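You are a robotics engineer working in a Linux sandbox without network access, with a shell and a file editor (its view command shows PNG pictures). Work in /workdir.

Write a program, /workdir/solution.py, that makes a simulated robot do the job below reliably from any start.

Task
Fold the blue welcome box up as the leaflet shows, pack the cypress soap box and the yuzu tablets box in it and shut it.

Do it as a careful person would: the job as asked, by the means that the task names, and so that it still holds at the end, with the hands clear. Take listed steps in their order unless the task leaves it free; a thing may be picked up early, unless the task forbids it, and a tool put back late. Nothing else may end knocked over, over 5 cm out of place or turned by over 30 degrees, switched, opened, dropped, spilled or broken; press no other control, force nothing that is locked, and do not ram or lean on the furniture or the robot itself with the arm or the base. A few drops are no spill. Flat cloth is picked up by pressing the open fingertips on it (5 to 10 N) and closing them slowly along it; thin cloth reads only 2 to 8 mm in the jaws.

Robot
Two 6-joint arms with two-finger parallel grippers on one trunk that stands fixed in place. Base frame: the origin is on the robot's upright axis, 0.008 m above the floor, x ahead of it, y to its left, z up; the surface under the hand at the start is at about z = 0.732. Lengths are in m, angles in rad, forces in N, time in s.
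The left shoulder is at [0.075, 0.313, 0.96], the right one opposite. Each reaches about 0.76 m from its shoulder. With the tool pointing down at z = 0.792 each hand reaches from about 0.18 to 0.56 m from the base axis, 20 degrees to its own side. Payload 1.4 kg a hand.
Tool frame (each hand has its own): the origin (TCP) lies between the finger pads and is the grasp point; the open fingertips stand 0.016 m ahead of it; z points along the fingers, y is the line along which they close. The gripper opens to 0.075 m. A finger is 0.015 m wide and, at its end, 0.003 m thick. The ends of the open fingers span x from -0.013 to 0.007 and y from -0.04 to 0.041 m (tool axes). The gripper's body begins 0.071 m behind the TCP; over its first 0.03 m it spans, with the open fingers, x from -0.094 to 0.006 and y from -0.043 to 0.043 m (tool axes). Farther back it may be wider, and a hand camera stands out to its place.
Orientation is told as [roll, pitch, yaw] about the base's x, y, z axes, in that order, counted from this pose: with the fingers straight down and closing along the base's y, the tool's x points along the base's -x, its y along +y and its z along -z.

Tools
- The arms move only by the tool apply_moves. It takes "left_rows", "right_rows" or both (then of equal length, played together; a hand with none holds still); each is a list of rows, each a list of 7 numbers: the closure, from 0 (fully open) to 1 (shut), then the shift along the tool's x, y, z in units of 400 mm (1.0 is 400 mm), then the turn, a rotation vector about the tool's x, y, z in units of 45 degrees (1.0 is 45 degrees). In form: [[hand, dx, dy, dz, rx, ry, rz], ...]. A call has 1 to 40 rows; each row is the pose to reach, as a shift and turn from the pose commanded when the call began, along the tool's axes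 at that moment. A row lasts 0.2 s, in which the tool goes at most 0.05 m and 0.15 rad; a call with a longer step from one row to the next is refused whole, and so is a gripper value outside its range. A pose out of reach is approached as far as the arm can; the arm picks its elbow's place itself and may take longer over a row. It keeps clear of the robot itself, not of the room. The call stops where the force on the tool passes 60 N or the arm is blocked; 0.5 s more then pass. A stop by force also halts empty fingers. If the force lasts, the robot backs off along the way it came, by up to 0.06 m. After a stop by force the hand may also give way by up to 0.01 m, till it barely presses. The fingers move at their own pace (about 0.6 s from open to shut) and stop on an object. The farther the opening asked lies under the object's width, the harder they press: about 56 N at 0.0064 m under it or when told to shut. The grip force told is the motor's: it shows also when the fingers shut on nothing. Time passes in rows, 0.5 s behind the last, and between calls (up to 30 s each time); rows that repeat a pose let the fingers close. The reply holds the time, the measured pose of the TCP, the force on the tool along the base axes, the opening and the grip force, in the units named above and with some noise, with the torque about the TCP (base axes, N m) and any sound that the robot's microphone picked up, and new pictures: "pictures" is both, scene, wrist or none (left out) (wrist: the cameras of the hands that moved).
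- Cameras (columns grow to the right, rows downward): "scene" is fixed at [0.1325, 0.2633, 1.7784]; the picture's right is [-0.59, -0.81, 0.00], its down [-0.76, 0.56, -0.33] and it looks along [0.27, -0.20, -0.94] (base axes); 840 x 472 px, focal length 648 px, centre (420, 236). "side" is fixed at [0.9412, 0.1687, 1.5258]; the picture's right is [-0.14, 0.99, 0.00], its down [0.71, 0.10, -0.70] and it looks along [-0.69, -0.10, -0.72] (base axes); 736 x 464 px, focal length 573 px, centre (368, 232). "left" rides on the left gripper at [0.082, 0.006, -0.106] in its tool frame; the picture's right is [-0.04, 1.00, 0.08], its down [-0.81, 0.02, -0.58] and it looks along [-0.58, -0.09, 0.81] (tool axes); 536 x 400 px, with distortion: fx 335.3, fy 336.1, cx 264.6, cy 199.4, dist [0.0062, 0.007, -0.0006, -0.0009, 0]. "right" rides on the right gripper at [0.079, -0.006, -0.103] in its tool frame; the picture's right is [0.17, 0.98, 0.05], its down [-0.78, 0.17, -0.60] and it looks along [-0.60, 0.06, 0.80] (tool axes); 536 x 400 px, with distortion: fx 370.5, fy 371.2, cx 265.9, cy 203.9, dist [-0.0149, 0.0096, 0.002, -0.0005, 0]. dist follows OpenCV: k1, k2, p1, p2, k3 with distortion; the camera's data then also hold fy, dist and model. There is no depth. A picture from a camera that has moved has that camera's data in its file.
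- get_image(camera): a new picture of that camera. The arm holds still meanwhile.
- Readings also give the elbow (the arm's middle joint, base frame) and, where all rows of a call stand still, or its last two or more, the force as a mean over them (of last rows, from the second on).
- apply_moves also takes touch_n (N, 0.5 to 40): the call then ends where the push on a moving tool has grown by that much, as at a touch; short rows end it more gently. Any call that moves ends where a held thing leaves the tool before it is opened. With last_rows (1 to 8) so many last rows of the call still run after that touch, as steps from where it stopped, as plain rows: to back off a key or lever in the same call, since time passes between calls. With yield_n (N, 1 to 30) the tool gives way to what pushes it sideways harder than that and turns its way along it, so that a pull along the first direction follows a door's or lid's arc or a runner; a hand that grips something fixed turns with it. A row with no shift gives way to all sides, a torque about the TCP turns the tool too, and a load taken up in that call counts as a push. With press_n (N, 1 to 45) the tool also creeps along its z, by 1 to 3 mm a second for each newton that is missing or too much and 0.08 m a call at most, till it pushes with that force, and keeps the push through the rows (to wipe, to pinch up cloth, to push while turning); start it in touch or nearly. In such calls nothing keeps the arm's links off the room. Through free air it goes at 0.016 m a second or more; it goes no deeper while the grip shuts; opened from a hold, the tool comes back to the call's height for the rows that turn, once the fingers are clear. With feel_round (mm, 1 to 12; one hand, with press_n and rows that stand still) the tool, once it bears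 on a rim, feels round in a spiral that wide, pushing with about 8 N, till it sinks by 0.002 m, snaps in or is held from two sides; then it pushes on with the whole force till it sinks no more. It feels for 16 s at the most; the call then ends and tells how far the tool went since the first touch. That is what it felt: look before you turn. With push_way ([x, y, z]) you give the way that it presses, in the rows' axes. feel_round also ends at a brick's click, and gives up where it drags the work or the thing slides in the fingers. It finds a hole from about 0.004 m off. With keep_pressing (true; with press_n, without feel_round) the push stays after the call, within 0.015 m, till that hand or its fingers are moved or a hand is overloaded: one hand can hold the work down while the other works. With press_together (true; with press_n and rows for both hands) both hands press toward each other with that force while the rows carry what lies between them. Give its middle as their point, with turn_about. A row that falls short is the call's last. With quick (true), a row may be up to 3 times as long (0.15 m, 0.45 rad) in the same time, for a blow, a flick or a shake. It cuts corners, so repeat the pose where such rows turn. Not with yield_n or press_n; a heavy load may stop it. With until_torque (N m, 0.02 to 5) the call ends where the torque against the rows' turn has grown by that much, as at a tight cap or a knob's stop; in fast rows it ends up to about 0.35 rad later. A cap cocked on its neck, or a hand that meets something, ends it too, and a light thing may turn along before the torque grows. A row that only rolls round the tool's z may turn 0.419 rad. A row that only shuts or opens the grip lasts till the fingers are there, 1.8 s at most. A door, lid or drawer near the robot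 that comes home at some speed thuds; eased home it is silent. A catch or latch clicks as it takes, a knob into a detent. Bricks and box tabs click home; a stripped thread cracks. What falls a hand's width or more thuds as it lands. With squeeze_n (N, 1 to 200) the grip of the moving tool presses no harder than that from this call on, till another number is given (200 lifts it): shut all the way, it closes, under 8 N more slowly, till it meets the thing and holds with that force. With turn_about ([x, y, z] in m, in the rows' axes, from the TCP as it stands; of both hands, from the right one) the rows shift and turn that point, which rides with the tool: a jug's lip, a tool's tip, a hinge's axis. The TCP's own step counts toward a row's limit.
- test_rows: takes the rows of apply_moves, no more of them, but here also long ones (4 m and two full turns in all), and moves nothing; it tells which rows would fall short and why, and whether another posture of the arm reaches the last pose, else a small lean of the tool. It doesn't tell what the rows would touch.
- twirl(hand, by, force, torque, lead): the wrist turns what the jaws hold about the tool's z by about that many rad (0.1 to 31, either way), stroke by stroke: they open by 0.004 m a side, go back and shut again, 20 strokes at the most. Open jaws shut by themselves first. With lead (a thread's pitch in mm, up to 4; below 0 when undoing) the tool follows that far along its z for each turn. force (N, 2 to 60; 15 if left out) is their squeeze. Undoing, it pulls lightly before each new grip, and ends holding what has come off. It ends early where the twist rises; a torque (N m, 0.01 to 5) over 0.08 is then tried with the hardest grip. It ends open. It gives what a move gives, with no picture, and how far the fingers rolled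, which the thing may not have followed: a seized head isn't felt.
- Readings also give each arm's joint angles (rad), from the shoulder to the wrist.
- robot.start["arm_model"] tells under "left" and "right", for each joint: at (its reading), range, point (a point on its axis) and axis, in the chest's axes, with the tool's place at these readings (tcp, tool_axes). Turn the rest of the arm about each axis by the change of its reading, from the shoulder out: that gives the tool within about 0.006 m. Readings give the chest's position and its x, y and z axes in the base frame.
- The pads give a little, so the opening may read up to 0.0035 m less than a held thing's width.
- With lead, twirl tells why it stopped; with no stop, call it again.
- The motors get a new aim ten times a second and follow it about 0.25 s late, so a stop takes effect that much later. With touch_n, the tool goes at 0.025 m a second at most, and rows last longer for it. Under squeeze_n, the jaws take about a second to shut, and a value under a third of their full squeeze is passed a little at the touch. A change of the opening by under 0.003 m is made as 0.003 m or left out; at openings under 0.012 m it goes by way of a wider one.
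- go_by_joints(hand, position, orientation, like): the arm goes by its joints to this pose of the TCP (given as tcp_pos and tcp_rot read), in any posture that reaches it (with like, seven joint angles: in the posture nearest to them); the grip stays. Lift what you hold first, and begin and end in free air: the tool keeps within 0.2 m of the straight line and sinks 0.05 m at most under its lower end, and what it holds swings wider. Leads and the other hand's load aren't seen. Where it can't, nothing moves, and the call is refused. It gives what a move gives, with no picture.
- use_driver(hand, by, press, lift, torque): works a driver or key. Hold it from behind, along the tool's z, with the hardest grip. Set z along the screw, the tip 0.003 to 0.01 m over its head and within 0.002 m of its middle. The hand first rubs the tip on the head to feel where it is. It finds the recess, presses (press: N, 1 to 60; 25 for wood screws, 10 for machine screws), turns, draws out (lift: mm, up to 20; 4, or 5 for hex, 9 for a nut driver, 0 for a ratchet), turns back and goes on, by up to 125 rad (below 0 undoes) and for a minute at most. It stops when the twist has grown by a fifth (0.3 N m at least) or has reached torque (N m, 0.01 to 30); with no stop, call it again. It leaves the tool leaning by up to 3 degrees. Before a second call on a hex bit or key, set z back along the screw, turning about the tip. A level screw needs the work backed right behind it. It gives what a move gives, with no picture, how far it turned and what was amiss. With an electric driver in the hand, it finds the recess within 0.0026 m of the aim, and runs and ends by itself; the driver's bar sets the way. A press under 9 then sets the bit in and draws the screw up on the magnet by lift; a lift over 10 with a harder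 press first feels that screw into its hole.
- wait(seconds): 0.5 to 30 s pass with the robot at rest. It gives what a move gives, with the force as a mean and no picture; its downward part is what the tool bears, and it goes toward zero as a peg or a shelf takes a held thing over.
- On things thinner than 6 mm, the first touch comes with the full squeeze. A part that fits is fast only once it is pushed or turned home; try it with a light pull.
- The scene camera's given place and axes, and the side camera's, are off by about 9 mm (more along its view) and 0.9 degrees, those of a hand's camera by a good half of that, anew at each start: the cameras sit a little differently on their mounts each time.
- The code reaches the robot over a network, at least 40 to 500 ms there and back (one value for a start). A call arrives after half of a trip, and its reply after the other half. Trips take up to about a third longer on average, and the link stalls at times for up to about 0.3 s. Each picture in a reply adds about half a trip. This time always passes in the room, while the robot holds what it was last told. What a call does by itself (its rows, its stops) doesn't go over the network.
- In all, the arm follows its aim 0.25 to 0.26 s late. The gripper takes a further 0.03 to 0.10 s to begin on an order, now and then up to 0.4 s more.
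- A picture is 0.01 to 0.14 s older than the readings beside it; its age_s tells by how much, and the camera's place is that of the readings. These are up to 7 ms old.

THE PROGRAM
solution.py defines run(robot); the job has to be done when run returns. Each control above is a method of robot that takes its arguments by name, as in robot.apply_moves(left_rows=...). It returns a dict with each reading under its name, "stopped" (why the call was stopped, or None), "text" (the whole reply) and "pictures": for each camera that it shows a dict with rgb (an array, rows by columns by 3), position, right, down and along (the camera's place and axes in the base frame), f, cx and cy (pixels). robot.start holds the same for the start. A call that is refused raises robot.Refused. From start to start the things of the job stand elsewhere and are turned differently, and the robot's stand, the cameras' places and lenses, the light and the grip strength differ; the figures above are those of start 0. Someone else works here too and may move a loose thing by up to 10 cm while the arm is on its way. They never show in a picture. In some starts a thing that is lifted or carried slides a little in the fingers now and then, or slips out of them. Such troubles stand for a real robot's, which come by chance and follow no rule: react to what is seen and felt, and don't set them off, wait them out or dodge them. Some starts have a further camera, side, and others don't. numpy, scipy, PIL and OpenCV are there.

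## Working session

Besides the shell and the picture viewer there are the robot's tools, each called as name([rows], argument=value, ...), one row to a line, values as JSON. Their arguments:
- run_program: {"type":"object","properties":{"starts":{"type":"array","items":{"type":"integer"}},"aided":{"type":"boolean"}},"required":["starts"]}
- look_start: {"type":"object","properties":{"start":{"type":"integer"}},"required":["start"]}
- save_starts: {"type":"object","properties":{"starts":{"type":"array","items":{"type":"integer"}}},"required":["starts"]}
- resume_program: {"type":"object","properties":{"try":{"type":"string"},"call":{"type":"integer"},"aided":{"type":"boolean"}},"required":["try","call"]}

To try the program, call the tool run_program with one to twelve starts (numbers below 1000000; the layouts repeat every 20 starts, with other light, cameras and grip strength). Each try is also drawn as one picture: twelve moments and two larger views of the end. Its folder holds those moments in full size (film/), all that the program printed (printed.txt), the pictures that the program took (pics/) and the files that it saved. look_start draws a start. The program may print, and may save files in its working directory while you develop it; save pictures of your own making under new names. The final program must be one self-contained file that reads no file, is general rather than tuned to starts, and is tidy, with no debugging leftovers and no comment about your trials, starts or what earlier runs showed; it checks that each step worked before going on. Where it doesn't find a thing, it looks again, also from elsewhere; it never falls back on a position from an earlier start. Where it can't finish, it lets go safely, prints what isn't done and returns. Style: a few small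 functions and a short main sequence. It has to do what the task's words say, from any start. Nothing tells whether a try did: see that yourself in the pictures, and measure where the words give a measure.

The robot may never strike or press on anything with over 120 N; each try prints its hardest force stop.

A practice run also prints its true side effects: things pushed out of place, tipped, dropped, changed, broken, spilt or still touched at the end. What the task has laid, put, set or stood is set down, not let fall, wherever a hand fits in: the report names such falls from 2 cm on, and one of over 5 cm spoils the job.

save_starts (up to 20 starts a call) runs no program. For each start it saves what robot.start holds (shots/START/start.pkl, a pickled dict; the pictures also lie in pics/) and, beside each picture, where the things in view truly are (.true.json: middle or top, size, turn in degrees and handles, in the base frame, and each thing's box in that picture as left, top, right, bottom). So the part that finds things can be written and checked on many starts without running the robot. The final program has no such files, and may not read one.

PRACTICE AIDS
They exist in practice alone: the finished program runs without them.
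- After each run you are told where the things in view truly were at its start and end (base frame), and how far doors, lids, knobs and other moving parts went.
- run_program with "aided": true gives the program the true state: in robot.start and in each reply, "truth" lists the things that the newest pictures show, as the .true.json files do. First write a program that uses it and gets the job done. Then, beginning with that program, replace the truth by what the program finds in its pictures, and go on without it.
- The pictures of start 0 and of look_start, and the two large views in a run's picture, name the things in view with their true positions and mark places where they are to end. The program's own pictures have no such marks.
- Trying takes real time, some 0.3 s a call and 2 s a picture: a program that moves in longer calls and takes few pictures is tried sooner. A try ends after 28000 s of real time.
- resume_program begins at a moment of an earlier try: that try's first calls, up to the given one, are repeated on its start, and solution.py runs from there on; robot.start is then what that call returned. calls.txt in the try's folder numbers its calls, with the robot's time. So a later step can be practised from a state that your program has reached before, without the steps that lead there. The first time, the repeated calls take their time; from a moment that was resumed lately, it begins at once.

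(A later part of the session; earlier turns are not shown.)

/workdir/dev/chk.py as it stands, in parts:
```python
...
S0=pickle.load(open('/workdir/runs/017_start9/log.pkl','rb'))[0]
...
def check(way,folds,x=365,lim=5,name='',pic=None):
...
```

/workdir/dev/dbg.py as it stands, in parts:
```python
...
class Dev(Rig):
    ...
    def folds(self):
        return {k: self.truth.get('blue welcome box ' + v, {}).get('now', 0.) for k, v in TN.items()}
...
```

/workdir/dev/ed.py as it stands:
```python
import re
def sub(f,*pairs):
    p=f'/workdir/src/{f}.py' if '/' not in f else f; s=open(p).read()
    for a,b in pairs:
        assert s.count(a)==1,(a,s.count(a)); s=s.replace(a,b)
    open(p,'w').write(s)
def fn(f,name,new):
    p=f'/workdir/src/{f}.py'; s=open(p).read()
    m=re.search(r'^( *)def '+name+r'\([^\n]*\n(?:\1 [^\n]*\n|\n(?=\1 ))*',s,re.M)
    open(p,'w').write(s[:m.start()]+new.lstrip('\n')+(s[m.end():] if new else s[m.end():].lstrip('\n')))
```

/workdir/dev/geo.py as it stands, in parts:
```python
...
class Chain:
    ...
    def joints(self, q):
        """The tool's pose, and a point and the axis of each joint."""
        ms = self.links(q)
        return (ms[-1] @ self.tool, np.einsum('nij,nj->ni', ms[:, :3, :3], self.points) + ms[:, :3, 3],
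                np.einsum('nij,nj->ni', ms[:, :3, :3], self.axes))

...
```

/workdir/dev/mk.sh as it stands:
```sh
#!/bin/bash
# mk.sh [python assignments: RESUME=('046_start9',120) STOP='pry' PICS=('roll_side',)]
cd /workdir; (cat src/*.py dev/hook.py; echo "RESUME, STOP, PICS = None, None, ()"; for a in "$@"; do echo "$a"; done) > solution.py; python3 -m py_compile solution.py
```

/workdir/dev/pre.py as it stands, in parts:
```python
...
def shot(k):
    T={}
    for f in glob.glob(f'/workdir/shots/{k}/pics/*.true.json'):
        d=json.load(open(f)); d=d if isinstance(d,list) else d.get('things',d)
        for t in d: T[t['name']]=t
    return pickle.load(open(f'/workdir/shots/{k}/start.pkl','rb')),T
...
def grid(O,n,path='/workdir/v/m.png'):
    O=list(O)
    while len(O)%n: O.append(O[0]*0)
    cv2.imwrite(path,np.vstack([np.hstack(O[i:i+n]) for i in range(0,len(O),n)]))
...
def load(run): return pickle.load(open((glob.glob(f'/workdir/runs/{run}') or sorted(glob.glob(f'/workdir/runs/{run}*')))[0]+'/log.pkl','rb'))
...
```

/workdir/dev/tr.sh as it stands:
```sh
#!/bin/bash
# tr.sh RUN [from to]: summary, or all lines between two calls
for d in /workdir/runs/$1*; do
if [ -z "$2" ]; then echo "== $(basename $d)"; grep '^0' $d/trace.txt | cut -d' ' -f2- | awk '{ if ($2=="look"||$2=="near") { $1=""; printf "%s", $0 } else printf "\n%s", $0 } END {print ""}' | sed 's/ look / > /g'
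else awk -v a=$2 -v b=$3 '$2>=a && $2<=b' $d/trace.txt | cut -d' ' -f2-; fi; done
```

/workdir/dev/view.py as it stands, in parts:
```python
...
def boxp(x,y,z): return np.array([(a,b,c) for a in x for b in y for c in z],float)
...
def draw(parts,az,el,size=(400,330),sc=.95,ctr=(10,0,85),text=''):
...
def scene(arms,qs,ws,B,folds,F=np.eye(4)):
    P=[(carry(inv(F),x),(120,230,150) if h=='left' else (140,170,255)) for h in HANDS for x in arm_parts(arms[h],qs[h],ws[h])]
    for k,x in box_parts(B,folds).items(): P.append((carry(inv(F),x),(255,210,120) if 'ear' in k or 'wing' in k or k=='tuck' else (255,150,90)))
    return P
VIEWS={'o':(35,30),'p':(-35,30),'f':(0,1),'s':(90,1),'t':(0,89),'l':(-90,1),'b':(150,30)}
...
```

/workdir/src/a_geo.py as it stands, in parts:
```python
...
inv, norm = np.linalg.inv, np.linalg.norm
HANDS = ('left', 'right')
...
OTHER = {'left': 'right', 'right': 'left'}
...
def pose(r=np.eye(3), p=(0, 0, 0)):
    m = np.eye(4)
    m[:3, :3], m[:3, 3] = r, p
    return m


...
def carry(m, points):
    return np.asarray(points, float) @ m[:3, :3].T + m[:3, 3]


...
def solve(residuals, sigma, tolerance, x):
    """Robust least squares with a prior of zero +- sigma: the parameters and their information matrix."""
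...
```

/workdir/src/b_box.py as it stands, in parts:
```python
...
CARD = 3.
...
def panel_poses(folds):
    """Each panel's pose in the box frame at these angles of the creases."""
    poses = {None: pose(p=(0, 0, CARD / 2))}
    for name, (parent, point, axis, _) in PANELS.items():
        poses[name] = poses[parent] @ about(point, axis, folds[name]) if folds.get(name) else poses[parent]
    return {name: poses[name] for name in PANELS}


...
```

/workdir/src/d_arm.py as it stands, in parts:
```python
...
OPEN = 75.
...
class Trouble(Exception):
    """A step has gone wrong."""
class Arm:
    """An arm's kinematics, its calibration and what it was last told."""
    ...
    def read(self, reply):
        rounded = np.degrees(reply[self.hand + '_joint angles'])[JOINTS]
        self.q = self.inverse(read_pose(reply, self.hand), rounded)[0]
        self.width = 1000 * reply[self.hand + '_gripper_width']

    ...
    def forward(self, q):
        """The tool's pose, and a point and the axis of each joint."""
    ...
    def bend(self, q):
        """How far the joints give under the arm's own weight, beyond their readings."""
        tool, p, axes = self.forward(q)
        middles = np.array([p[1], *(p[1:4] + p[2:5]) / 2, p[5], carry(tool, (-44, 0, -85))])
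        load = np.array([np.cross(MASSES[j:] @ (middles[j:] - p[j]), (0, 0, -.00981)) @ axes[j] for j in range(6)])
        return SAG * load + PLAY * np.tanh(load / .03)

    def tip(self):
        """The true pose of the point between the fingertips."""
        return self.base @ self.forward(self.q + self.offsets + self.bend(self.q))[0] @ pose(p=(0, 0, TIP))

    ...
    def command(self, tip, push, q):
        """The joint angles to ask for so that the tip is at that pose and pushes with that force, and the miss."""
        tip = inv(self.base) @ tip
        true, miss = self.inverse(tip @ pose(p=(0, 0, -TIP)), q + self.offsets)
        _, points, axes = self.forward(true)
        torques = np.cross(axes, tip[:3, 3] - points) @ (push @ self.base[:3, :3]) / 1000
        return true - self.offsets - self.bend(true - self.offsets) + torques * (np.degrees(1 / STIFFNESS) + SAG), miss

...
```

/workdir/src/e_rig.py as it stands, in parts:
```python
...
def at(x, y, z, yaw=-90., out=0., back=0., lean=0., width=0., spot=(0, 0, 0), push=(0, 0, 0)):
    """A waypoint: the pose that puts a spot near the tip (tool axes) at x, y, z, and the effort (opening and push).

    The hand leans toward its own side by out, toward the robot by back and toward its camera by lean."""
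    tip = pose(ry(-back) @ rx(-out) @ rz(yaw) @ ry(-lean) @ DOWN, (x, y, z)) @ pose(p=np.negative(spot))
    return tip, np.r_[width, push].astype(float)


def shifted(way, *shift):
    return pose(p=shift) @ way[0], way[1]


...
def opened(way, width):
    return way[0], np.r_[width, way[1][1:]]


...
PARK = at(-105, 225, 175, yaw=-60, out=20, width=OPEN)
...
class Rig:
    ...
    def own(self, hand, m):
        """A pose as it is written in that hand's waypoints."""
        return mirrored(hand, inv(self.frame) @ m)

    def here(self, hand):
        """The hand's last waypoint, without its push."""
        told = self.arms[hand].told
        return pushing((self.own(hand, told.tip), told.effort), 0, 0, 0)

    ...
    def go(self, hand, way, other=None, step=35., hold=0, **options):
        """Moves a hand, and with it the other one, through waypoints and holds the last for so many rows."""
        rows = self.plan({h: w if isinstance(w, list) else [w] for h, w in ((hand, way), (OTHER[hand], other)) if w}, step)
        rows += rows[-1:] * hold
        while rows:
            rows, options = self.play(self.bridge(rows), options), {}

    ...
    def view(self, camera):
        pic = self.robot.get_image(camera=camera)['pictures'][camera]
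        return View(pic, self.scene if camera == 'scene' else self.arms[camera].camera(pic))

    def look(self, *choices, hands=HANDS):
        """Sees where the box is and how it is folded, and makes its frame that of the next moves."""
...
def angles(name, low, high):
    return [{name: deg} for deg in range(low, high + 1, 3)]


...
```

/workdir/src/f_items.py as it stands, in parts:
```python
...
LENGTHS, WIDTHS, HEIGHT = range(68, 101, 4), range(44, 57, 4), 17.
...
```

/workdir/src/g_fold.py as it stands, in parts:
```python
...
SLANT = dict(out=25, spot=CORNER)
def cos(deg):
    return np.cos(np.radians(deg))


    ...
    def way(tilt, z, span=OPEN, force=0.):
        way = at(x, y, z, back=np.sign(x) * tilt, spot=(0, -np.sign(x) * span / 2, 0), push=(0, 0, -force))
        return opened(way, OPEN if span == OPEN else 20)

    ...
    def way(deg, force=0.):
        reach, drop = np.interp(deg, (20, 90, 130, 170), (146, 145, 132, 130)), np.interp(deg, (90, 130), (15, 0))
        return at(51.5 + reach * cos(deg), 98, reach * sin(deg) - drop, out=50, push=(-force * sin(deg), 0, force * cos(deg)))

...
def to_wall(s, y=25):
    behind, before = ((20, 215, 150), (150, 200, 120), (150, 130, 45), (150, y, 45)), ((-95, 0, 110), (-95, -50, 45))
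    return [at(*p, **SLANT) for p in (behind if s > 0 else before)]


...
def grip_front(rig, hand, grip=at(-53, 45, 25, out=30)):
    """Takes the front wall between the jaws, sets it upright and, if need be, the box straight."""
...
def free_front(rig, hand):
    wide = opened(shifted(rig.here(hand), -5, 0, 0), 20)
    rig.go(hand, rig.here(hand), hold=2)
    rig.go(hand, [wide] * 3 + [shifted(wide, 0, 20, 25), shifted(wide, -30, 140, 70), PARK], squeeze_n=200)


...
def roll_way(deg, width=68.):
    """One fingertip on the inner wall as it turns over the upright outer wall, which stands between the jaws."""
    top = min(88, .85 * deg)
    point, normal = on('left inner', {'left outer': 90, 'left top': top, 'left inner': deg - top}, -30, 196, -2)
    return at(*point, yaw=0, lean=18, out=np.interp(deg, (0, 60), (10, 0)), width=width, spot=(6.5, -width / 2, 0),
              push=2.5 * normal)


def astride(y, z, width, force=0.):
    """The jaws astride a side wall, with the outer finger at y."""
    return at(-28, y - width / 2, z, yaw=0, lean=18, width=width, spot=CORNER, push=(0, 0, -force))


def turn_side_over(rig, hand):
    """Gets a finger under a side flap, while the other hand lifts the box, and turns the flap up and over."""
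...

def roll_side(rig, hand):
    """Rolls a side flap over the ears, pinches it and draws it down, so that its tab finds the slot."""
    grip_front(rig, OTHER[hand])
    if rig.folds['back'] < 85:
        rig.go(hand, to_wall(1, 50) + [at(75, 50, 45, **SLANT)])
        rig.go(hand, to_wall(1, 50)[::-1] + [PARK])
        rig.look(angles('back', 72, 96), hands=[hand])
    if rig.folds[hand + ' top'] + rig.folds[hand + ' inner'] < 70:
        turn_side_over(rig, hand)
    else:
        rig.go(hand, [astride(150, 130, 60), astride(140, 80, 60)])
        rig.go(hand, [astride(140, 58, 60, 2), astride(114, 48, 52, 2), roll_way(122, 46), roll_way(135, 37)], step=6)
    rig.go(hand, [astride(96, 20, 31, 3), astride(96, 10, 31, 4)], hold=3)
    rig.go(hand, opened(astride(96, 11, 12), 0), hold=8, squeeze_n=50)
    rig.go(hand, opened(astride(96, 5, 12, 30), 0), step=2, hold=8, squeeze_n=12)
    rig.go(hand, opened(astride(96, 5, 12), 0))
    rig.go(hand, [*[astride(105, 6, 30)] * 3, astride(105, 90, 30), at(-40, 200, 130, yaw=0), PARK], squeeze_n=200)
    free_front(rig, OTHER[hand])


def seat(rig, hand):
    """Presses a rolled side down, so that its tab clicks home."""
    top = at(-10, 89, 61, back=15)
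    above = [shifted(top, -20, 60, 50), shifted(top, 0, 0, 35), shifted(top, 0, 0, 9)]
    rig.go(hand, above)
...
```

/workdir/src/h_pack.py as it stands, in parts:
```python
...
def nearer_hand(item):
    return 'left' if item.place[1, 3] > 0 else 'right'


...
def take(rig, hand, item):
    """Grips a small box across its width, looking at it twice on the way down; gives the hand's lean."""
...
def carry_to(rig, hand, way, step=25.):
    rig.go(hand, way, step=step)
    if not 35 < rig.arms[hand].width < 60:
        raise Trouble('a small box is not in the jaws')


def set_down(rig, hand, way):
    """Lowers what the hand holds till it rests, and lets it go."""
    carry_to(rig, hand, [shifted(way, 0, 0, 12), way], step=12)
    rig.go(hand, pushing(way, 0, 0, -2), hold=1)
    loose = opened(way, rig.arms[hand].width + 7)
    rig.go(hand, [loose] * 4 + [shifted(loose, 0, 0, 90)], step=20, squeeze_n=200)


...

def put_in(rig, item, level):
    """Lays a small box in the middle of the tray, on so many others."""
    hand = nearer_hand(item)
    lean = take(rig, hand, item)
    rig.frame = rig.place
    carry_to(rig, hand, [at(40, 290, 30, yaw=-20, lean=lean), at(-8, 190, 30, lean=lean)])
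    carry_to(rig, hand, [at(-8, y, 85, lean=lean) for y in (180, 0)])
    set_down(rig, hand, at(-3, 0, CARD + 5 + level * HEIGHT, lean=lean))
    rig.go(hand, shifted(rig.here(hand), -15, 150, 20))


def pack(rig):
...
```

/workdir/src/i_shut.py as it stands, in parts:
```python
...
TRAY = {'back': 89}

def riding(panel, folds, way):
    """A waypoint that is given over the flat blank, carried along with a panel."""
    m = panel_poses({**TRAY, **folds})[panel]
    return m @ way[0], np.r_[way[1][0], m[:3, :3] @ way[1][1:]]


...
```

View /workdir/runs/051_start9/film.png

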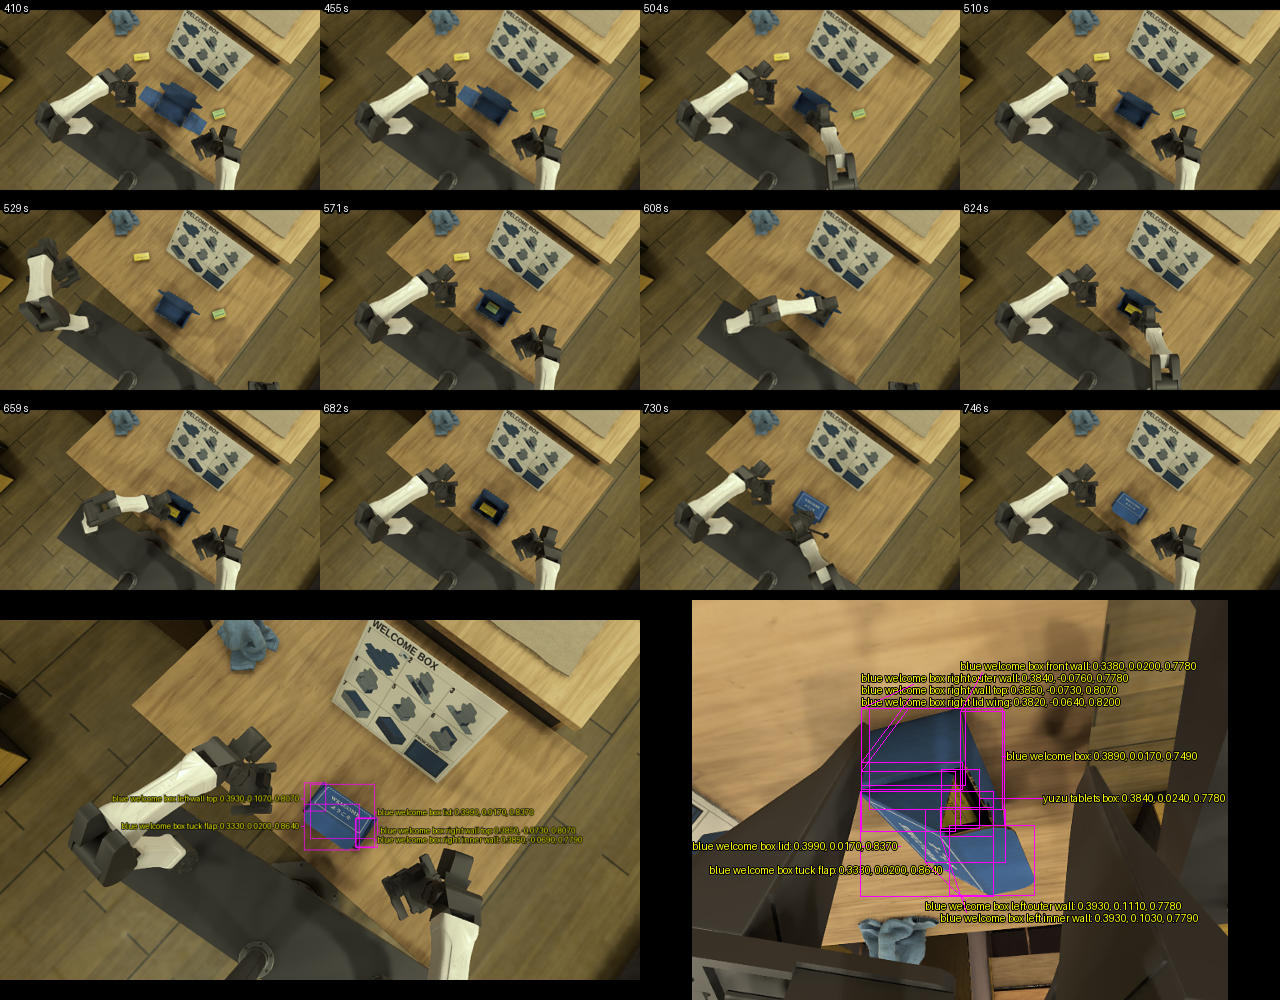

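```bash
cd /workdir
cat > /tmp/a.py <<'E'
exec(open('/workdir/dev/pre.py').read())
L=load('051'); arms={}
for h,v in L['arms'].items():
    a=Arm.__new__(Arm); vars(a).update(v); arms[h]=a
for e in L['log']:
    if e['kind']=='move' and e['n'] in (261,264,265,285,286,345,346,349):
        h='left' if 280<e['n']<300 else 'right'; a=arms[h]; a.q=e['qs'][h]
        t,p,ax=a.forward(a.q+a.offsets+a.bend(a.q)); M=inv(e['frame'])@a.base
        print(e['n'],h,'q',a.q); print(' pts',carry(M,p)[2:].round().tolist()); print(' ax',(ax@M[:3,:3].T)[3:].round(2).tolist(),'tip',(inv(e['frame'])@a.tip())[:3,3])
E
python3 /tmp/a.py; ls runs/051_start9 runs/051_start9/film; cat dev/chk.py | head -40
```

```text
261 right q [ 6.6 50.  81.1 38.5 99.4 43. ]
 pts [[158.0, 168.0, 384.0], [3.0, 7.0, 266.0], [-31.0, -29.0, 198.0], [-11.0, -0.0, 158.0]]
 ax [[0.72, -0.69, -0.0], [0.69, 0.71, -0.15], [-0.21, 0.0, -0.98]] tip [ 0.9 -0.4  4.9]
264 right q [ 44.9  35.9  86.1  47.5  81.  -47.8]
 pts [[-186.0, -167.0, 427.0], [-15.0, -2.0, 344.0], [22.0, 32.0, 276.0], [-7.0, 12.0, 236.0]]
 ax [[-0.7, 0.72, -0.02], [-0.71, -0.69, -0.14], [-0.01, 0.21, -0.98]] tip [-7.5 -1.  82.6]
265 right q [ 44.9  41.6  89.9  31.2  81.  -47.6]
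 pts [[-171.0, -153.0, 410.0], [-11.0, -0.0, 289.0], [30.0, 39.0, 227.0], [6.0, 22.0, 184.0]]
 ax [[-0.7, 0.72, -0.02], [-0.69, -0.68, -0.26], [0.07, 0.28, -0.96]] tip [17.7 22.  30.3]
285 left q [ 45.6  38.7  81.   48.1  79.7 -42.3]
 pts [[-183.0, 177.0, 416.0], [-15.0, 3.0, 345.0], [20.0, -33.0, 277.0], [-7.0, -12.0, 237.0]]
 ax [[0.72, 0.69, 0.02], [0.68, -0.72, 0.15], [0.0, 0.21, 0.98]] tip [-7.7  0.5 83.8]
286 left q [ 45.5  43.3  84.7  37.2  79.8 -42.4]
 pts [[-171.0, 166.0, 402.0], [-12.0, 1.0, 297.0], [26.0, -36.0, 232.0], [-0.0, -17.0, 190.0]]
 ax [[0.72, 0.69, 0.02], [0.68, -0.71, 0.19], [-0.03, 0.24, 0.97]] tip [ 3.9 -8.9 36.2]
345 right q [ 38.3  35.9  60.2  64.2  78.2 -51. ]
 pts [[-162.0, -216.0, 427.0], [29.0, -54.0, 456.0], [75.0, -16.0, 398.0], [49.0, -28.0, 353.0]]
 ax [[-0.65, 0.76, -0.01], [-0.72, -0.62, -0.3], [0.09, 0.34, -0.94]] tip [ 63.7 -19.2 200. ]
346 right q [ 37.3  35.9  67.2  58.9  74.8 -50.3]
 pts [[-160.0, -218.0, 427.0], [35.0, -58.0, 426.0], [80.0, -22.0, 365.0], [52.0, -33.0, 322.0]]
 ax [[-0.64, 0.77, -0.01], [-0.74, -0.62, -0.27], [0.03, 0.37, -0.93]] tip [ 56.7 -20.6 168.7]
349 right q [ 40.4  27.3  82.5  46.1  78.6 -47.6]
 pts [[-192.0, -234.0, 447.0], [-6.0, -66.0, 417.0], [41.0, -23.0, 363.0], [19.0, -34.0, 316.0]]
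 ax [[-0.68, 0.74, -0.02], [-0.68, -0.63, -0.37], [0.13, 0.39, -0.91]] tip [ 40.  -17.6 164.6]
runs/051_start9:
calls.txt
film
film.png
log.pkl
pics
printed.txt
solution.py
states.pkl
trace.txt

runs/051_start9/film:
00_410s.png
01_455s.png
02_504s.png
03_510s.png
04_529s.png
05_571s.png
06_608s.png
07_624s.png
08_659s.png
09_682s.png
10_730s.png
11_746s.png
__name__='x'
exec(open('/workdir/dev/view.py').read()); exec(open('/workdir/dev/steps.py').read())
S0=pickle.load(open('/workdir/runs/017_start9/log.pkl','rb'))[0]
def cloud(x):
    h=ConvexHull(x); E={tuple(sorted((t[i],t[(i+1)%3]))) for t in h.simplices for i in range(3)}
    return np.vstack([np.linspace(x[a],x[b],int(norm(x[a]-x[b])/2)+2) for a,b in E]),h.equations
def dist(a,b):
    return min((p[0]@q[1][:,:3].T+q[1][:,3]).max(1).min() for p,q in((a,b),(b,a)))
PN=['tip']+['fing']*4+['tip']+['fing']*4+['plate','neck','brk','cam','j5','l4','fore']
def check(way,folds,x=365,lim=5,name='',pic=None):
    a=Arm(S0,'left'); a.base=pose(p=(-x,0,-740)); m,e=way
    q,miss=a.solve(m,np.zeros(3),a.solve(at(0,150,100)[0],np.zeros(3),a.q)[0]); H=arm_parts(a,q,e[0]); B=box_parts(np.eye(4),folds); C=[cloud(h) for h in H]; o=[]
    for k,b in B.items():
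        cb=cloud(b); d=[dist(c,cb) if norm(h.mean(0)-b.mean(0))<230 else 99 for h,c in zip(H,C)]
        if min(d)<lim: o.append(f'{short(k)}/{PN[np.argmin(d)]} {min(d):.0f}')
    z=[h[:,2].min() for h in H[10:]]; c=carry(m,(-44,0,-94))+(x,0,740); bd=np.hypot(c[0]-145,max(0,c[2]-880))
    print(name,' '.join(o),f'| low {PN[10+np.argmin(z)]} {min(z):.0f}' if min(z)<25 else '',f'| beam {bd:.0f}' if bd<90 else '',f'| MISS {miss:.0f} q {ints(q)}' if miss>.5 else f'| q {ints(q)}' if np.minimum(q-a.chain.range[:,0],a.chain.range[:,1]-q).min()<6 else '')
    if pic is not None: pic.append([(h,(120,230,150)) for h in H]+[(b,(255,210,120) if 'ear' in k or 'wing' in k or k=='tuck' else (255,150,90)) for k,b in B.items()])
def sheet(P,vs='os',**k):
    cv2.imwrite('/workdir/v/m.png',np.vstack([np.hstack([draw(p,*VIEWS[v],**k) for p in P]) for v in vs]))
```

View /workdir/start0/pics/000_side.png

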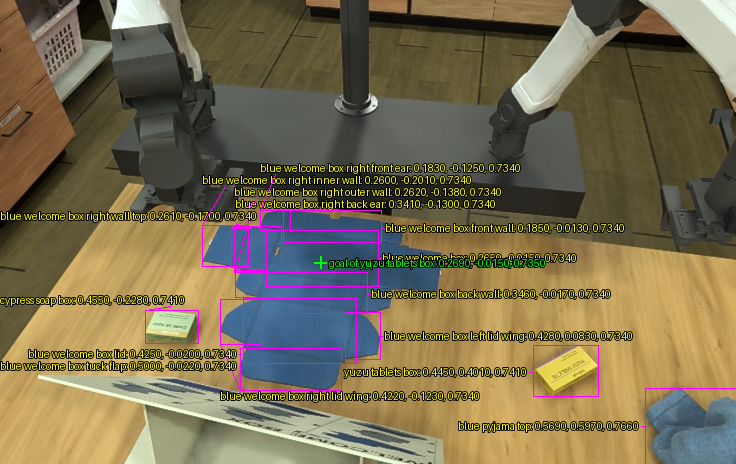

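```bash
cd /workdir && cat dev/view.py | head -60; grep -n "def close\|def tuck\|def ridge\|def follow\|def fold_tuck\|def lid" dev/steps.py
```

```text
import sys,glob
for f in('geo','boxm','rig','dbg'): exec(open(f'/workdir/dev/{f}.py').read())
from scipy.spatial import ConvexHull
def boxp(x,y,z): return np.array([(a,b,c) for a in x for b in y for c in z],float)
def cyl(a,b,r):
    a,b=np.array(a,float),np.array(b,float); d=(b-a)/norm(b-a); u=np.cross(d,[.3,.5,.81]); u/=norm(u); v=np.cross(d,u)
    return np.array([e+r*(u*np.cos(t)+v*np.sin(t)) for e in(a,b) for t in np.arange(10)*np.pi/5])
def hand_parts(w):
    P=[]
    for s in(1,-1):
        sec=[(0,-5,1.7),(26,-31,6),(45,-50,14.5),(54,-62,18.5),(66,-90,23.7),(82,-90,23.7)]
        for a,b in zip(sec,sec[1:]): P.append(np.vstack([boxp((x,6.5),(s*w/2,s*(w/2+t)),(-h,)) for h,x,t in(a,b)]))
    return P+[boxp((-94,6),(-41,41),(-84,-104)),cyl((-44,0,-104),(-44,0,-215),29),boxp((-20,90),(-4,4),(-131,-139)),boxp((75,105),(-18,18),(-118,-150))]
def arm_parts(arm,q,w):
    tip=arm.tip(q); _,p,ax=arm.chain.joints(q+arm.offsets); p=carry(arm.base,p); a=arm.base[:3,:3]@ax[4]; c=carry(tip,(-44,0,-186)); a=a*np.sign(a@(p[4]-c))
    return [carry(tip,x) for x in hand_parts(w)]+[cyl(c+30*a,c+92*a,31),cyl(c,p[3],28),cyl(p[3],p[2],28)]
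def box_parts(B,folds):
    M=panel_poses(folds)
    return {k:carry(B@pose(p=(0,0,1.5))@M[k],np.vstack([v[3]+[0,0,1.5],v[3]-[0,0,1.5]])) for k,v in PANELS.items()}
def draw(parts,az,el,size=(400,330),sc=.95,ctr=(10,0,85),text=''):
    R=(rz(az)@ry(el)); d,r,u=R[:,0],-R[:,1],R[:,2]; W,H=size
    im=np.full((H,W,3),235,np.uint8); zb=np.full((H,W),1e9)
    for pts,col in parts:
        q=np.stack([(pts-ctr)@r*sc+W/2,H/2-(pts-ctr)@u*sc,(pts-ctr)@d],1); h=ConvexHull(q)
        for tri,eq in zip(h.simplices,h.equations):
            if eq[2]>-1e-3: continue
            t=q[tri,:2]; x0,y0=np.maximum(t.min(0).astype(int),0); x1,y1=np.minimum(t.max(0).astype(int)+2,(W,H))
            if x1<=x0 or y1<=y0: continue
            m=np.zeros((y1-y0,x1-x0),np.uint8); cv2.fillConvexPoly(m,np.round((t-(x0,y0))*16).astype(np.int32),1,shift=4)
            X,Y=np.meshgrid(np.arange(x0,x1),np.arange(y0,y1)); z=np.clip(-(eq[0]*X+eq[1]*Y+eq[3])/eq[2],q[tri,2].min(),q[tri,2].max()); m=(m>0)&(z<zb[y0:y1,x0:x1])
            zb[y0:y1,x0:x1][m]=z[m]; im[y0:y1,x0:x1][m]=np.array(col)*(.62+.38*(eq[:3]@[-.4,-.6,-.69]))
    e=np.abs(cv2.Laplacian(np.minimum(zb,2000),cv2.CV_64F))>8; im[e]=im[e]*.55
    cv2.putText(im,text,(3,14),0,.45,(0,0,200),1); return im
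def scene(arms,qs,ws,B,folds,F=np.eye(4)):
    P=[(carry(inv(F),x),(120,230,150) if h=='left' else (140,170,255)) for h in HANDS for x in arm_parts(arms[h],qs[h],ws[h])]
    for k,x in box_parts(B,folds).items(): P.append((carry(inv(F),x),(255,210,120) if 'ear' in k or 'wing' in k or k=='tuck' else (255,150,90)))
    return P
VIEWS={'o':(35,30),'p':(-35,30),'f':(0,1),'s':(90,1),'t':(0,89),'l':(-90,1),'b':(150,30)}
if __name__=='__main__':
    run=sorted(glob.glob(f'/workdir/runs/{sys.argv[1]}*'))[0]; L=pickle.load(open(run+'/log.pkl','rb')); vs=sys.argv[3] if len(sys.argv)>3 else 'os'
    sc=float(sys.argv[4]) if len(sys.argv)>4 else .95; ctr=eval(sys.argv[5]) if len(sys.argv)>5 else (10,0,85)
    O=[]
    for i in map(int,sys.argv[2].split(',')):
        e=L[i]; arms={h:Arm(L[0],h) for h in HANDS}
        for h in HANDS: arms[h].offsets,arms[h].base=e['cal'][h][:2]
        P=scene(arms,e['qs'],e['ws'],e['tbox'],e['tfolds'],e['frame'])
        O+=[draw(P,*VIEWS[v],sc=sc,ctr=ctr,text=f"{i} {e['tag']}") for v in vs]
    n=3 if len(vs)==3 else 4
    while len(O)%n and len(O)>n: O.append(O[0]*0)
    cv2.imwrite('/workdir/v/m.png',np.vstack([np.hstack(O[i:i+n]) for i in range(0,len(O),n)]))
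208:def tuck_way(t, reach=22., width=0., force=0., lid=0.):
212:def fold_tuck(r, hand, top=95):
221:def ridge_way(lid, tuck, slack=0., down=0., ahead=0., reach=40.):
236:def lid_way(lid, width, tilt, force=0.):
241:def follow(r, hand, ways, drag=0., **k):
250:def close_lid(r, hand, t0=105, t1=113):
```

```bash
cd /workdir && python3 - <<'E'
s=open('dev/view.py').read()
a=s.index('from scipy.spatial'); b=s.index("if __name__")
body=s[a:b]
body=body.replace("tip=arm.tip(q); _,p,ax=arm.chain.joints(q+arm.offsets)","arm.q=q; tip=arm.tip(); _,p,ax=arm.forward(q+arm.offsets+arm.bend(q))").replace("B@pose(p=(0,0,1.5))@M[k]","B@M[k]")
c=open('dev/chk.py').read(); a=c.index('def cloud'); chk=c[a:]
chk=chk.replace("a=Arm(S0,'left'); a.base=pose(p=(-x,0,-740)); m,e=way","a=A0; a.base=pose(p=(-x,-y,-740)); m,e=way").replace("x=365,","x=380,y=0,").replace("q,miss=a.solve(m,np.zeros(3),a.solve(at(0,150,100)[0],np.zeros(3),a.q)[0])","q,miss=a.command(m,np.zeros(3),np.array([0.,40,80,50,90,0]))")
open('dev/g3.py','w').write("exec(open('/workdir/dev/pre.py').read())\n"+body+"A0=Arm(shot(9)[0],'left')\n"+chk+'''
def show(run,ns,vs='os',sc=.95,ctr=(10,0,85),cols=4):
    L=load(run); arms={}; O=[]
    for h,v in L['arms'].items(): arms[h]=Arm.__new__(Arm); vars(arms[h]).update(v)
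    for e in L['log']:
        if e['kind']=='move' and e['n'] in ns:
            P=scene(arms,e['qs'],e['ws'],e['tbox'],e['tfolds'],e['tbox'])
            for m,t in e['items'].values():
                s=500*np.array(t['size']); P.append((carry(inv(e['tbox'])@m,boxp((-s[0],s[0]),(-s[1],s[1]),(0,17))),(80,230,230)))
            O+=[draw(P,*VIEWS[v],sc=sc,ctr=ctr,text=f"{e['n']} {e['tag']}") for v in vs]
    grid(O,min(cols,len(O)))
''')
E
sed -n 205,275p dev/steps.py
cat > /tmp/a.py <<'E'
exec(open('/workdir/dev/g3.py').read())
F={'front':90,'back':89,**{f'{h} {p}':90 for h in HANDS for p in ('front ear','back ear','outer','top','inner')}}
for lean in (0,12,22,32):
  for back,x in ((0,0),(10,7),(14,10),(18,13)):
    check(at(x,0,10,lean=lean,back=back,width=58),F,lim=8,name=f'{lean} {back}')
show('051',(345,346,347,349),'s',1.6,(30,0,170))
E
python3 /tmp/a.py
```

```text
    move(r, hand, [shifted(wing_way(80), 0, 60, 20), PARK], tag='off', pictures='scene')


def tuck_way(t, reach=22., width=0., force=0., lid=0.):
    return pushed(on('tuck', {'tuck': t, 'lid': lid}, at(209 + reach, 30, 0, back=-90, out=20, width=width)), 0, 0, -force)


def fold_tuck(r, hand, top=95):
    move(r, hand, [shifted(tuck_way(0, 40, 50), 0, 120, 10), tuck_way(0, 40, 50), tuck_way(0, 22, 50)], squeeze_n=200, tag='at')
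    move(r, hand, tuck_way(0, 22, 16), hold=2)
    move(r, hand, tuck_way(0), hold=3, squeeze_n=30, tag='grip', pictures='scene')
    move(r, hand, [tuck_way(t, lid=-t / 7.5) for t in np.linspace(10, top, 8)], hold=20, tag='top', pictures='scene')
    move(r, hand, [tuck_way(t, lid=-(t - 58) / 2.9) for t in np.linspace(top, 58, 4)] + [tuck_way(58)], tag='back', pictures='scene')
    move(r, hand, [tuck_way(58, width=30)] * 3 + [tuck_way(58, 70, 30), tuck_way(20, 70, 30)], squeeze_n=200, tag='off', pictures='scene')


def ridge_way(lid, tuck, slack=0., down=0., ahead=0., reach=40.):
    """The open jaws astride the fold between lid and tuck flap, a fingertip on each."""
    near = carry(panel_poses({'tuck': tuck})['tuck'], (209 + reach, 25, -1.5))
    tilt = np.interp(lid, (0, 25), (np.interp(tuck, (60, 110), (-5, 5)), 30))
    width = (near[2] + 1.5) / cos(tilt) + slack
    return pushed(on('lid', {'lid': lid}, at(*near, out=20, back=-89 - tilt, width=width, spot=(6.5, -width / 2, 0))), ahead, 0, -down)


def pinch_tuck(r, hand, top=157):
    move(r, hand, [ridge_way(0, 30, 35)], squeeze_n=200, tag='at')
    move(r, hand, [ridge_way(0, t, 12, 5, 1) for t in (60, 75, 90)], tag='t90', pictures='scene')
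    move(r, hand, [ridge_way(0, t, s, 6, 2) for t, s in ((105, 8), (120, 4))], tag='t120', pictures='scene')
    move(r, hand, [ridge_way(0, t, 0, 3) for t in (135, 150, top)], hold=20, tag='top', pictures='scene')


def lid_way(lid, width, tilt, force=0.):
    m = pose(p=(0, 0, 1.5)) @ panel_poses(dict(BUILT, lid=lid))['lid']
    return at(*carry(m, (109.5 + 66, 25, -2)), out=20, back=tilt, width=width, spot=(6.5, width / 2, 0), push=force * m[:3, 2])


def follow(r, hand, ways, drag=0., **k):
    for last, way in zip(ways, ways[1:]):
        along = (way[0] - last[0])[:3, 3]; along /= norm(along)
        move(r, hand, pushed(way, *drag * along), **k)
        drag = np.clip(drag + .2 * (way[0] - r.own(hand, r.arms[hand].tip()))[:3, 3] @ along, 0, 9)
        print('   drag', round(drag, 1))
    return drag


def close_lid(r, hand, t0=105, t1=113):
    way = lambda a: ridge_way(a, np.interp(a, (28, 48), (t0, t1)), down=np.interp(a, (0, 28, 60), (5, 4, 2.5)), reach=36)
    move(r, hand, [ridge_way(0, 30, 35)], squeeze_n=200, tag='at')
    move(r, hand, [ridge_way(0, t, 12, 5, 1, 36) for t in (60, 75, 90)] + [way(4)], tag='t90', pictures='scene')
    drag = follow(r, hand, [way(a) for a in (4, 12, 20, 28)], 0.5, tag='a', pictures='scene')
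    free_front(r, OTHER[hand]); r.show('free', OTHER[hand])
    follow(r, hand, [way(a) for a in (28, 38, 48, 56, 63, 68)], drag / 2, tag='b', pictures='both')
    move(r, hand, [lid_way(71, 46, 18, 3), lid_way(74, 65, 5, 3)], tag='75', pictures='scene')
    move(r, hand, [lid_way(82, 65, 0, 4), lid_way(90, 65, 0, 5)], tag='90', pictures='scene')
    move(r, hand, [lid_way(90, 65, 0, 12)], hold=30, tag='press', pictures='scene')
    move(r, hand, [lid_way(90, 65, 0), shifted(lid_way(90, 65, 0), 0, 0, 15)], step=4, tag='up', pictures='scene')
    move(r, hand, [shifted(lid_way(90, 65, 0), 0, 0, 80), PARK], tag='off', pictures='scene')
    for _ in range(3):
        r.show('w', 'scene'); print(r.folds()['lid'], r.folds()['tuck']); r.note(r.robot.wait(seconds=15))


def reachable(r, hand, way):
    arm = r.arms[hand]
    goal = r.frame @ (way[0] if hand == 'left' else MIRROR @ way[0] @ MIRROR)
    q, miss = arm.solve(goal, np.zeros(3), np.array([0., 40, 80, 50, 90, 0]))
    return min(np.min(q - arm.chain.range[:, 0]), np.min(arm.chain.range[:, 1] - q)) - 10 * miss, q


def pack(r, hand, name, floor):
    t = r.truth[name]; size = 1000 * np.array(t['size']); box = r.frame
    item = r.W @ pose(rz(t['yaw']), 1000 * np.array(t['centre'])); item[2, 3] = 0Traceback (most recent call last):
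  File "/tmp/a.py", line 5, in <module>
    check(at(x,0,10,lean=lean,back=back,width=58),F,lim=8,name=f'{lean} {back}')
    ~~~~~^^^^^^^^^^^^^^^^^^^^^^^^^^^^^^^^^^^^^^^^^^^^^^^^^^^^^^^^^^^^^^^^^^^^^^^
  File "<string>", line 52, in check
AttributeError: 'Arm' object has no attribute 'chain'
```

View /workdir/v/m.png

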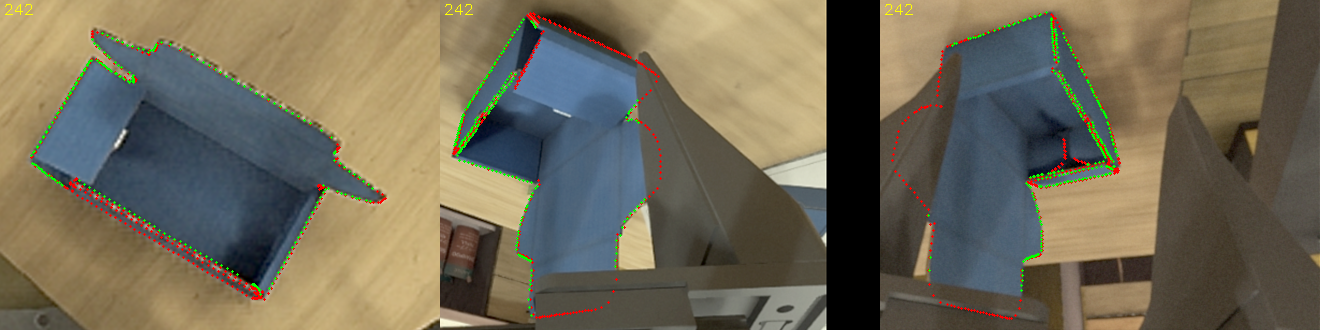

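```bash
cd /workdir && sed -i 's/a\.chain\.range/a.range/g' dev/g3.py && python3 /tmp/a.py
```

```text
0 0 floor/tip 7 front/fing 3 back/fing 4 lid/fing -1 tuck/j5 -13 rw/fing -1   
0 10 floor/tip 2 front/fing -2 back/fing 8 lid/fing 3 tuck/j5 7 rfe/fing 6 rw/fing 3 ro/fing 5 rt/fing 3 ri/fing 4   
0 14 floor/tip -0 front/fing -4 lid/fing 5 rfe/fing 4 rw/fing 5 ro/fing 2 rt/fing 1 ri/fing 1   
0 18 floor/tip -1 front/fing -3 lid/fing 7 rfe/fing -0 rw/fing 7 ro/fing 0 rt/fing -2 ri/fing -1   
12 0 floor/tip 6 front/fing 2 back/fing 4 lid/fing -1 tuck/j5 -23 rw/fing 2   
12 10 floor/tip 0 front/fing -3 back/fing 7 lid/fing 4 tuck/j5 -2 rw/fing 6   
12 14 floor/tip -1 front/fing -4 lid/fing 6 tuck/j5 6   
12 18 floor/tip -1 front/fing -5 back/tip 8 lid/fing 8   
22 0 floor/tip 5 front/fing 1 back/fing 2 lid/fing -1 tuck/j5 -23 rw/fing 6   
22 10 floor/tip -1 front/fing -3 back/fing 6 lid/fing 3 tuck/j5 -2   
22 14 floor/tip -1 front/fing -4 back/fing 7 lid/fing 4 tuck/j5 6   
22 18 floor/tip -1 front/fing -6 back/tip 7 lid/fing 6   
32 0 floor/tip 4 front/fing -1 back/fing -0 lid/fing -1 tuck/j5 -24   
32 10 floor/tip -1 front/fing -4 back/fing 4 lid/fing 1 tuck/j5 -3   
32 14 floor/tip -1 front/fing -6 back/fing 5 lid/fing 3 tuck/j5 5   
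32 18 floor/tip -1 front/fing -8 back/fing 6 lid/fing 4   
```

View /workdir/v/m.png

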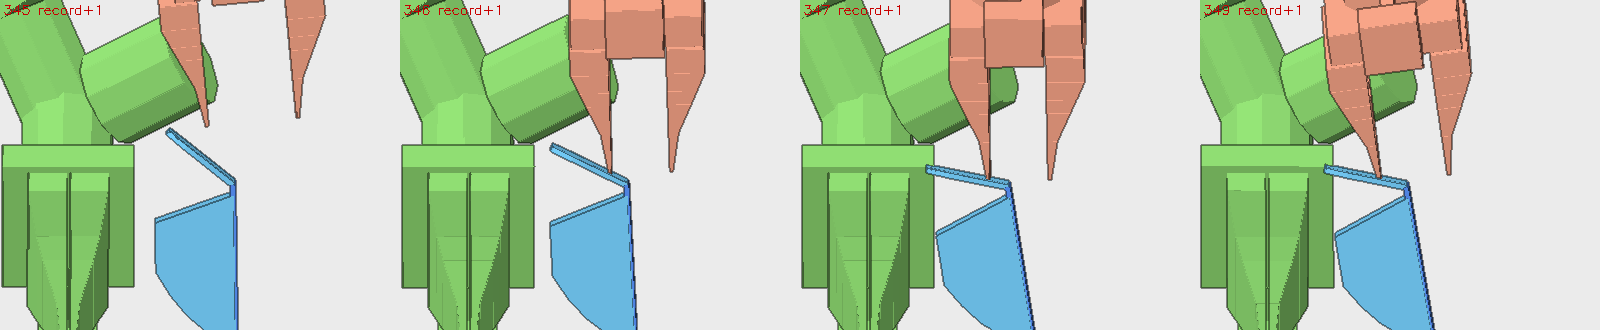

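```bash
cd /workdir && python3 - <<'E'
exec(open('dev/ed.py').read())
fn('i_shut','riding','''
def riding(panel, folds, way):
    """A waypoint whose pose is given over the flat blank, carried along with a panel."""
    return panel_poses({**TRAY, **folds})[panel] @ way[0], way[1]
''')
fn('g_fold','roll_side','''
def roll_side(rig, hand):
    """Rolls a side flap over the ears, pinches it and draws it down, so that its tab finds the slot."""
    grip_front(rig, OTHER[hand])
    if rig.folds['back'] < 85:
        rig.go(hand, to_wall(1, 50) + [at(75, 50, 45, **SLANT)])
        rig.go(hand, to_wall(1, 50)[::-1] + [PARK])
        rig.look(angles('back', 72, 96), hands=[hand])
    if rig.folds[hand + ' top'] + rig.folds[hand + ' inner'] < 70:
        turn_side_over(rig, hand)
    else:
        rig.go(hand, [astride(101 + 58 * cos(rig.folds[hand + ' outer']), z, OPEN) for z in (130, 38)])
        rig.go(hand, [astride(105, 42, OPEN), astride(94, 50, OPEN), roll_way(122, 44), roll_way(135, 37)], step=6)
    rig.go(hand, [astride(96, 20, 31, 3), astride(96, 10, 31, 4)], hold=3)
    if rig.own(hand, rig.arms[hand].tip())[2, 3] > 20:
        raise Trouble('the inner wall does not go down')
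    rig.go(hand, opened(astride(96, 11, 12), 0), hold=8, squeeze_n=50)
    if rig.arms[hand].width > 13:
        raise Trouble('the side wall does not close up')
    rig.go(hand, opened(astride(96, 5, 12, 25), 0), step=2, hold=8, squeeze_n=12)
    rig.go(hand, opened(astride(96, 5, 12), 0))
    rig.go(hand, [*[astride(105, 6, 30)] * 3, astride(105, 90, 30), at(-40, 200, 130, yaw=0), PARK], squeeze_n=200)
    free_front(rig, OTHER[hand])
''')
fn('h_pack','put_in','''
def put_in(rig, item, level):
    """Lays a small box in the tray, on so many others; the hand leans back, so that the wrist clears the open lid."""
    hand = nearer_hand(item)
    lean = take(rig, hand, item)
    rig.frame = rig.place
    carry_to(rig, hand, [at(40, 290, 30, yaw=-20, lean=lean), at(0, 190, 30, lean=lean)])
    carry_to(rig, hand, [at(5, y, 92, lean=lean, back=14) for y in (180, 0)])
    set_down(rig, hand, at(12, 0, CARD + 11 + level * HEIGHT, lean=lean, back=14))
    rig.go(hand, shifted(rig.here(hand), -15, 150, 20))
''')
E
dev/mk.sh "RESUME=('049',242)" "FIX={'left outer':50,'left top':55,'left inner':60}"
```

```text
(no output)
```

resume_program(try="049_start9", call=242, aided=true)

```text
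start 9: the program ran to its end; ended at 777 s after 142 calls; force stops 0; side effects: none; picture: runs/052_start9/film.png
truly, at the start (base frame, m): blue welcome box middle [0.345, 0.054, 0.749], turned -93.0 degrees; cypress soap box middle [0.515, -0.247, 0.757], turned 140.0 degrees; blue welcome box inside top [0.349, 0.054, 0.751], turned -93.0 degrees; yuzu tablets box middle [0.573, 0.34, 0.756], turned 129.0 degrees; blue welcome box left inner wall middle [0.356, 0.24, 0.749], turned to -0.0 degrees (shut 90.0, open 0.0); blue welcome box right inner wall middle [0.334, -0.132, 0.749], turned to -0.0 degrees (shut 90.0, open 0.0); blue welcome box left wall top middle [0.354, 0.208, 0.749], turned to -0.0 degrees (shut 90.0, open 0.0); blue welcome box right wall top middle [0.336, -0.101, 0.749], turned to -0.0 degrees (shut 90.0, open 0.0); blue welcome box left front ear middle [0.273, 0.171, 0.749], turned to -0.0 degrees (shut 90.0, open 0.0); blue welcome box left outer wall middle [0.352, 0.176, 0.749], turned to -0.0 degrees (shut 90.0, open 0.0); blue welcome box right outer wall middle [0.338, -0.068, 0.749], turned to -0.0 degrees (shut 90.0, open 0.0); blue welcome box right front ear middle [0.26, -0.054, 0.749], turned to -0.0 degrees (shut 90.0, open 0.0); blue welcome box right back ear middle [0.418, -0.063, 0.749], turned to 0.0 degrees (shut 90.0, open 0.0); blue welcome box left back ear middle [0.431, 0.161, 0.749], turned to 0.0 degrees (shut 90.0, open 0.0)
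truly, at the end (base frame, m): blue welcome box middle [0.38, 0.022, 0.749], turned -94.0 degrees; cypress soap box middle [0.396, -0.006, 0.76], turned -93.0 degrees; yuzu tablets box middle [0.397, 0.057, 0.771], turned 87.0 degrees; blue welcome box left wall top middle [0.386, 0.112, 0.807], turned to 90.9 degrees (shut 90.0, open 0.0); blue welcome box left front ear middle [0.357, 0.114, 0.777], turned to 89.4 degrees (shut 90.0, open 0.0); blue welcome box left lid wing middle [0.383, 0.105, 0.795], turned to 88.7 degrees (shut 90.0, open 0.0); blue welcome box left outer wall middle [0.386, 0.116, 0.778], turned to 89.5 degrees (shut 90.0, open 0.0); blue welcome box left inner wall middle [0.386, 0.108, 0.779], turned to 88.4 degrees (shut 90.0, open 0.0); blue welcome box right wall top middle [0.375, -0.068, 0.807], turned to 90.9 degrees (shut 90.0, open 0.0); blue welcome box right lid wing middle [0.373, -0.059, 0.795], turned to 90.7 degrees (shut 90.0, open 0.0); blue welcome box left back ear middle [0.415, 0.11, 0.776], turned to 89.4 degrees (shut 90.0, open 0.0); blue welcome box right outer wall middle [0.375, -0.071, 0.778], turned to 89.5 degrees (shut 90.0, open 0.0); blue welcome box right inner wall middle [0.375, -0.064, 0.779], turned to 88.4 degrees (shut 90.0, open 0.0); blue welcome box tuck flap middle [0.333, 0.025, 0.799], turned to 98.6 degrees (shut 90.0, open 0.0); blue welcome box lid middle [0.382, 0.022, 0.816], turned to 79.1 degrees (shut 90.0, open 0.0); blue welcome box front wall middle [0.329, 0.025, 0.778], turned to 89.5 degrees (shut 90.0, open 0.0)
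truly, parts that move: blue welcome box left inner wall turns from 90 (shut) to 0 (open) degrees: -0 at the start, -0 to 110.9 on the way, 88.4 at the end; blue welcome box right inner wall turns from 90 (shut) to 0 (open) degrees: -0 at the start, -0 to 88.4 on the way, 88.4 at the end; blue welcome box left wall top turns from 90 (shut) to 0 (open) degrees: -0 at the start, -0 to 91.2 on the way, 90.9 at the end; blue welcome box right wall top turns from 90 (shut) to 0 (open) degrees: -0 at the start, -0 to 90.9 on the way, 90.9 at the end; blue welcome box left front ear turns from 90 (shut) to 0 (open) degrees: -0 at the start, -0 to 89.7 on the way, 89.4 at the end; blue welcome box left outer wall turns from 90 (shut) to 0 (open) degrees: -0 at the start, -0 to 90.2 on the way, 89.5 at the end; blue welcome box right outer wall turns from 90 (shut) to 0 (open) degrees: -0 at the start, -0 to 89.5 on the way, 89.5 at the end; blue welcome box right front ear turns from 90 (shut) to 0 (open) degrees: -0 at the start, -0 to -0 on the way, -0 at the end
DONE 418 s
```

```bash
cd /workdir && dev/tr.sh 052
```

```text
== 052_start9

242 roll_side left > 381,0,0 e0,-1,1 front90+0 back89-1 lfe88-5 lbe85-1 lo50-1 lt55-1 li60+0 rfe90-6 rbe89-5 ro90+0 rt91-14 ri88+13
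254 ! roll_side+18 heard: click > 366,-30,3 e1,-1,0 lbe90-7 lo90+0 lt80+9 li99-10
262 seat left > 367,-29,3 e1,-1,0 lo90+2 lt91-2 li88+1 rt91-16
273   spot 1.17@571,336 e2,2,0 | 1.04@507,-249 e-1,-1,1
273 put_in 0 near 0.55@508,-248 e-1,-3,1 near 0.19@511,-249 e-4,-4,1
287   c 13,-23,-91 z3 t0 y 231,337,125 z0 t0 > 361,-13,3 e1,-1,0 rt91-17
294   spot 1.27@571,336 e2,2,0
294 put_in 1 near 0.70@583,341 e-1,-10,4 near 0.39@583,333 e-8,-5,0
308   c 14,-22,-90 z3 t0 y 12,29,91 z3 t18 > 359,-28,2 e0,1,0 rt91-20
311 fold_wing left > 380,0,-1 e1,0,0 rt91-20 > 371,-21,2 e0,-1,1 lw91+1 rt91-18
331 fold_wing right > 378,-5,0 e1,1,1 rt91-20 > 372,17,-3 e1,1,1 rw91+1 rt91-21
351 close_lid right > 370,17,-3 e0,1,0 rt91-22
381   c 18,-27,-89 z3 t0 y 15,36,91 z3 t15 > 375,22,-4 e0,0,1 lid79+10 tuck99-8 rt91-24
384 DONE
```

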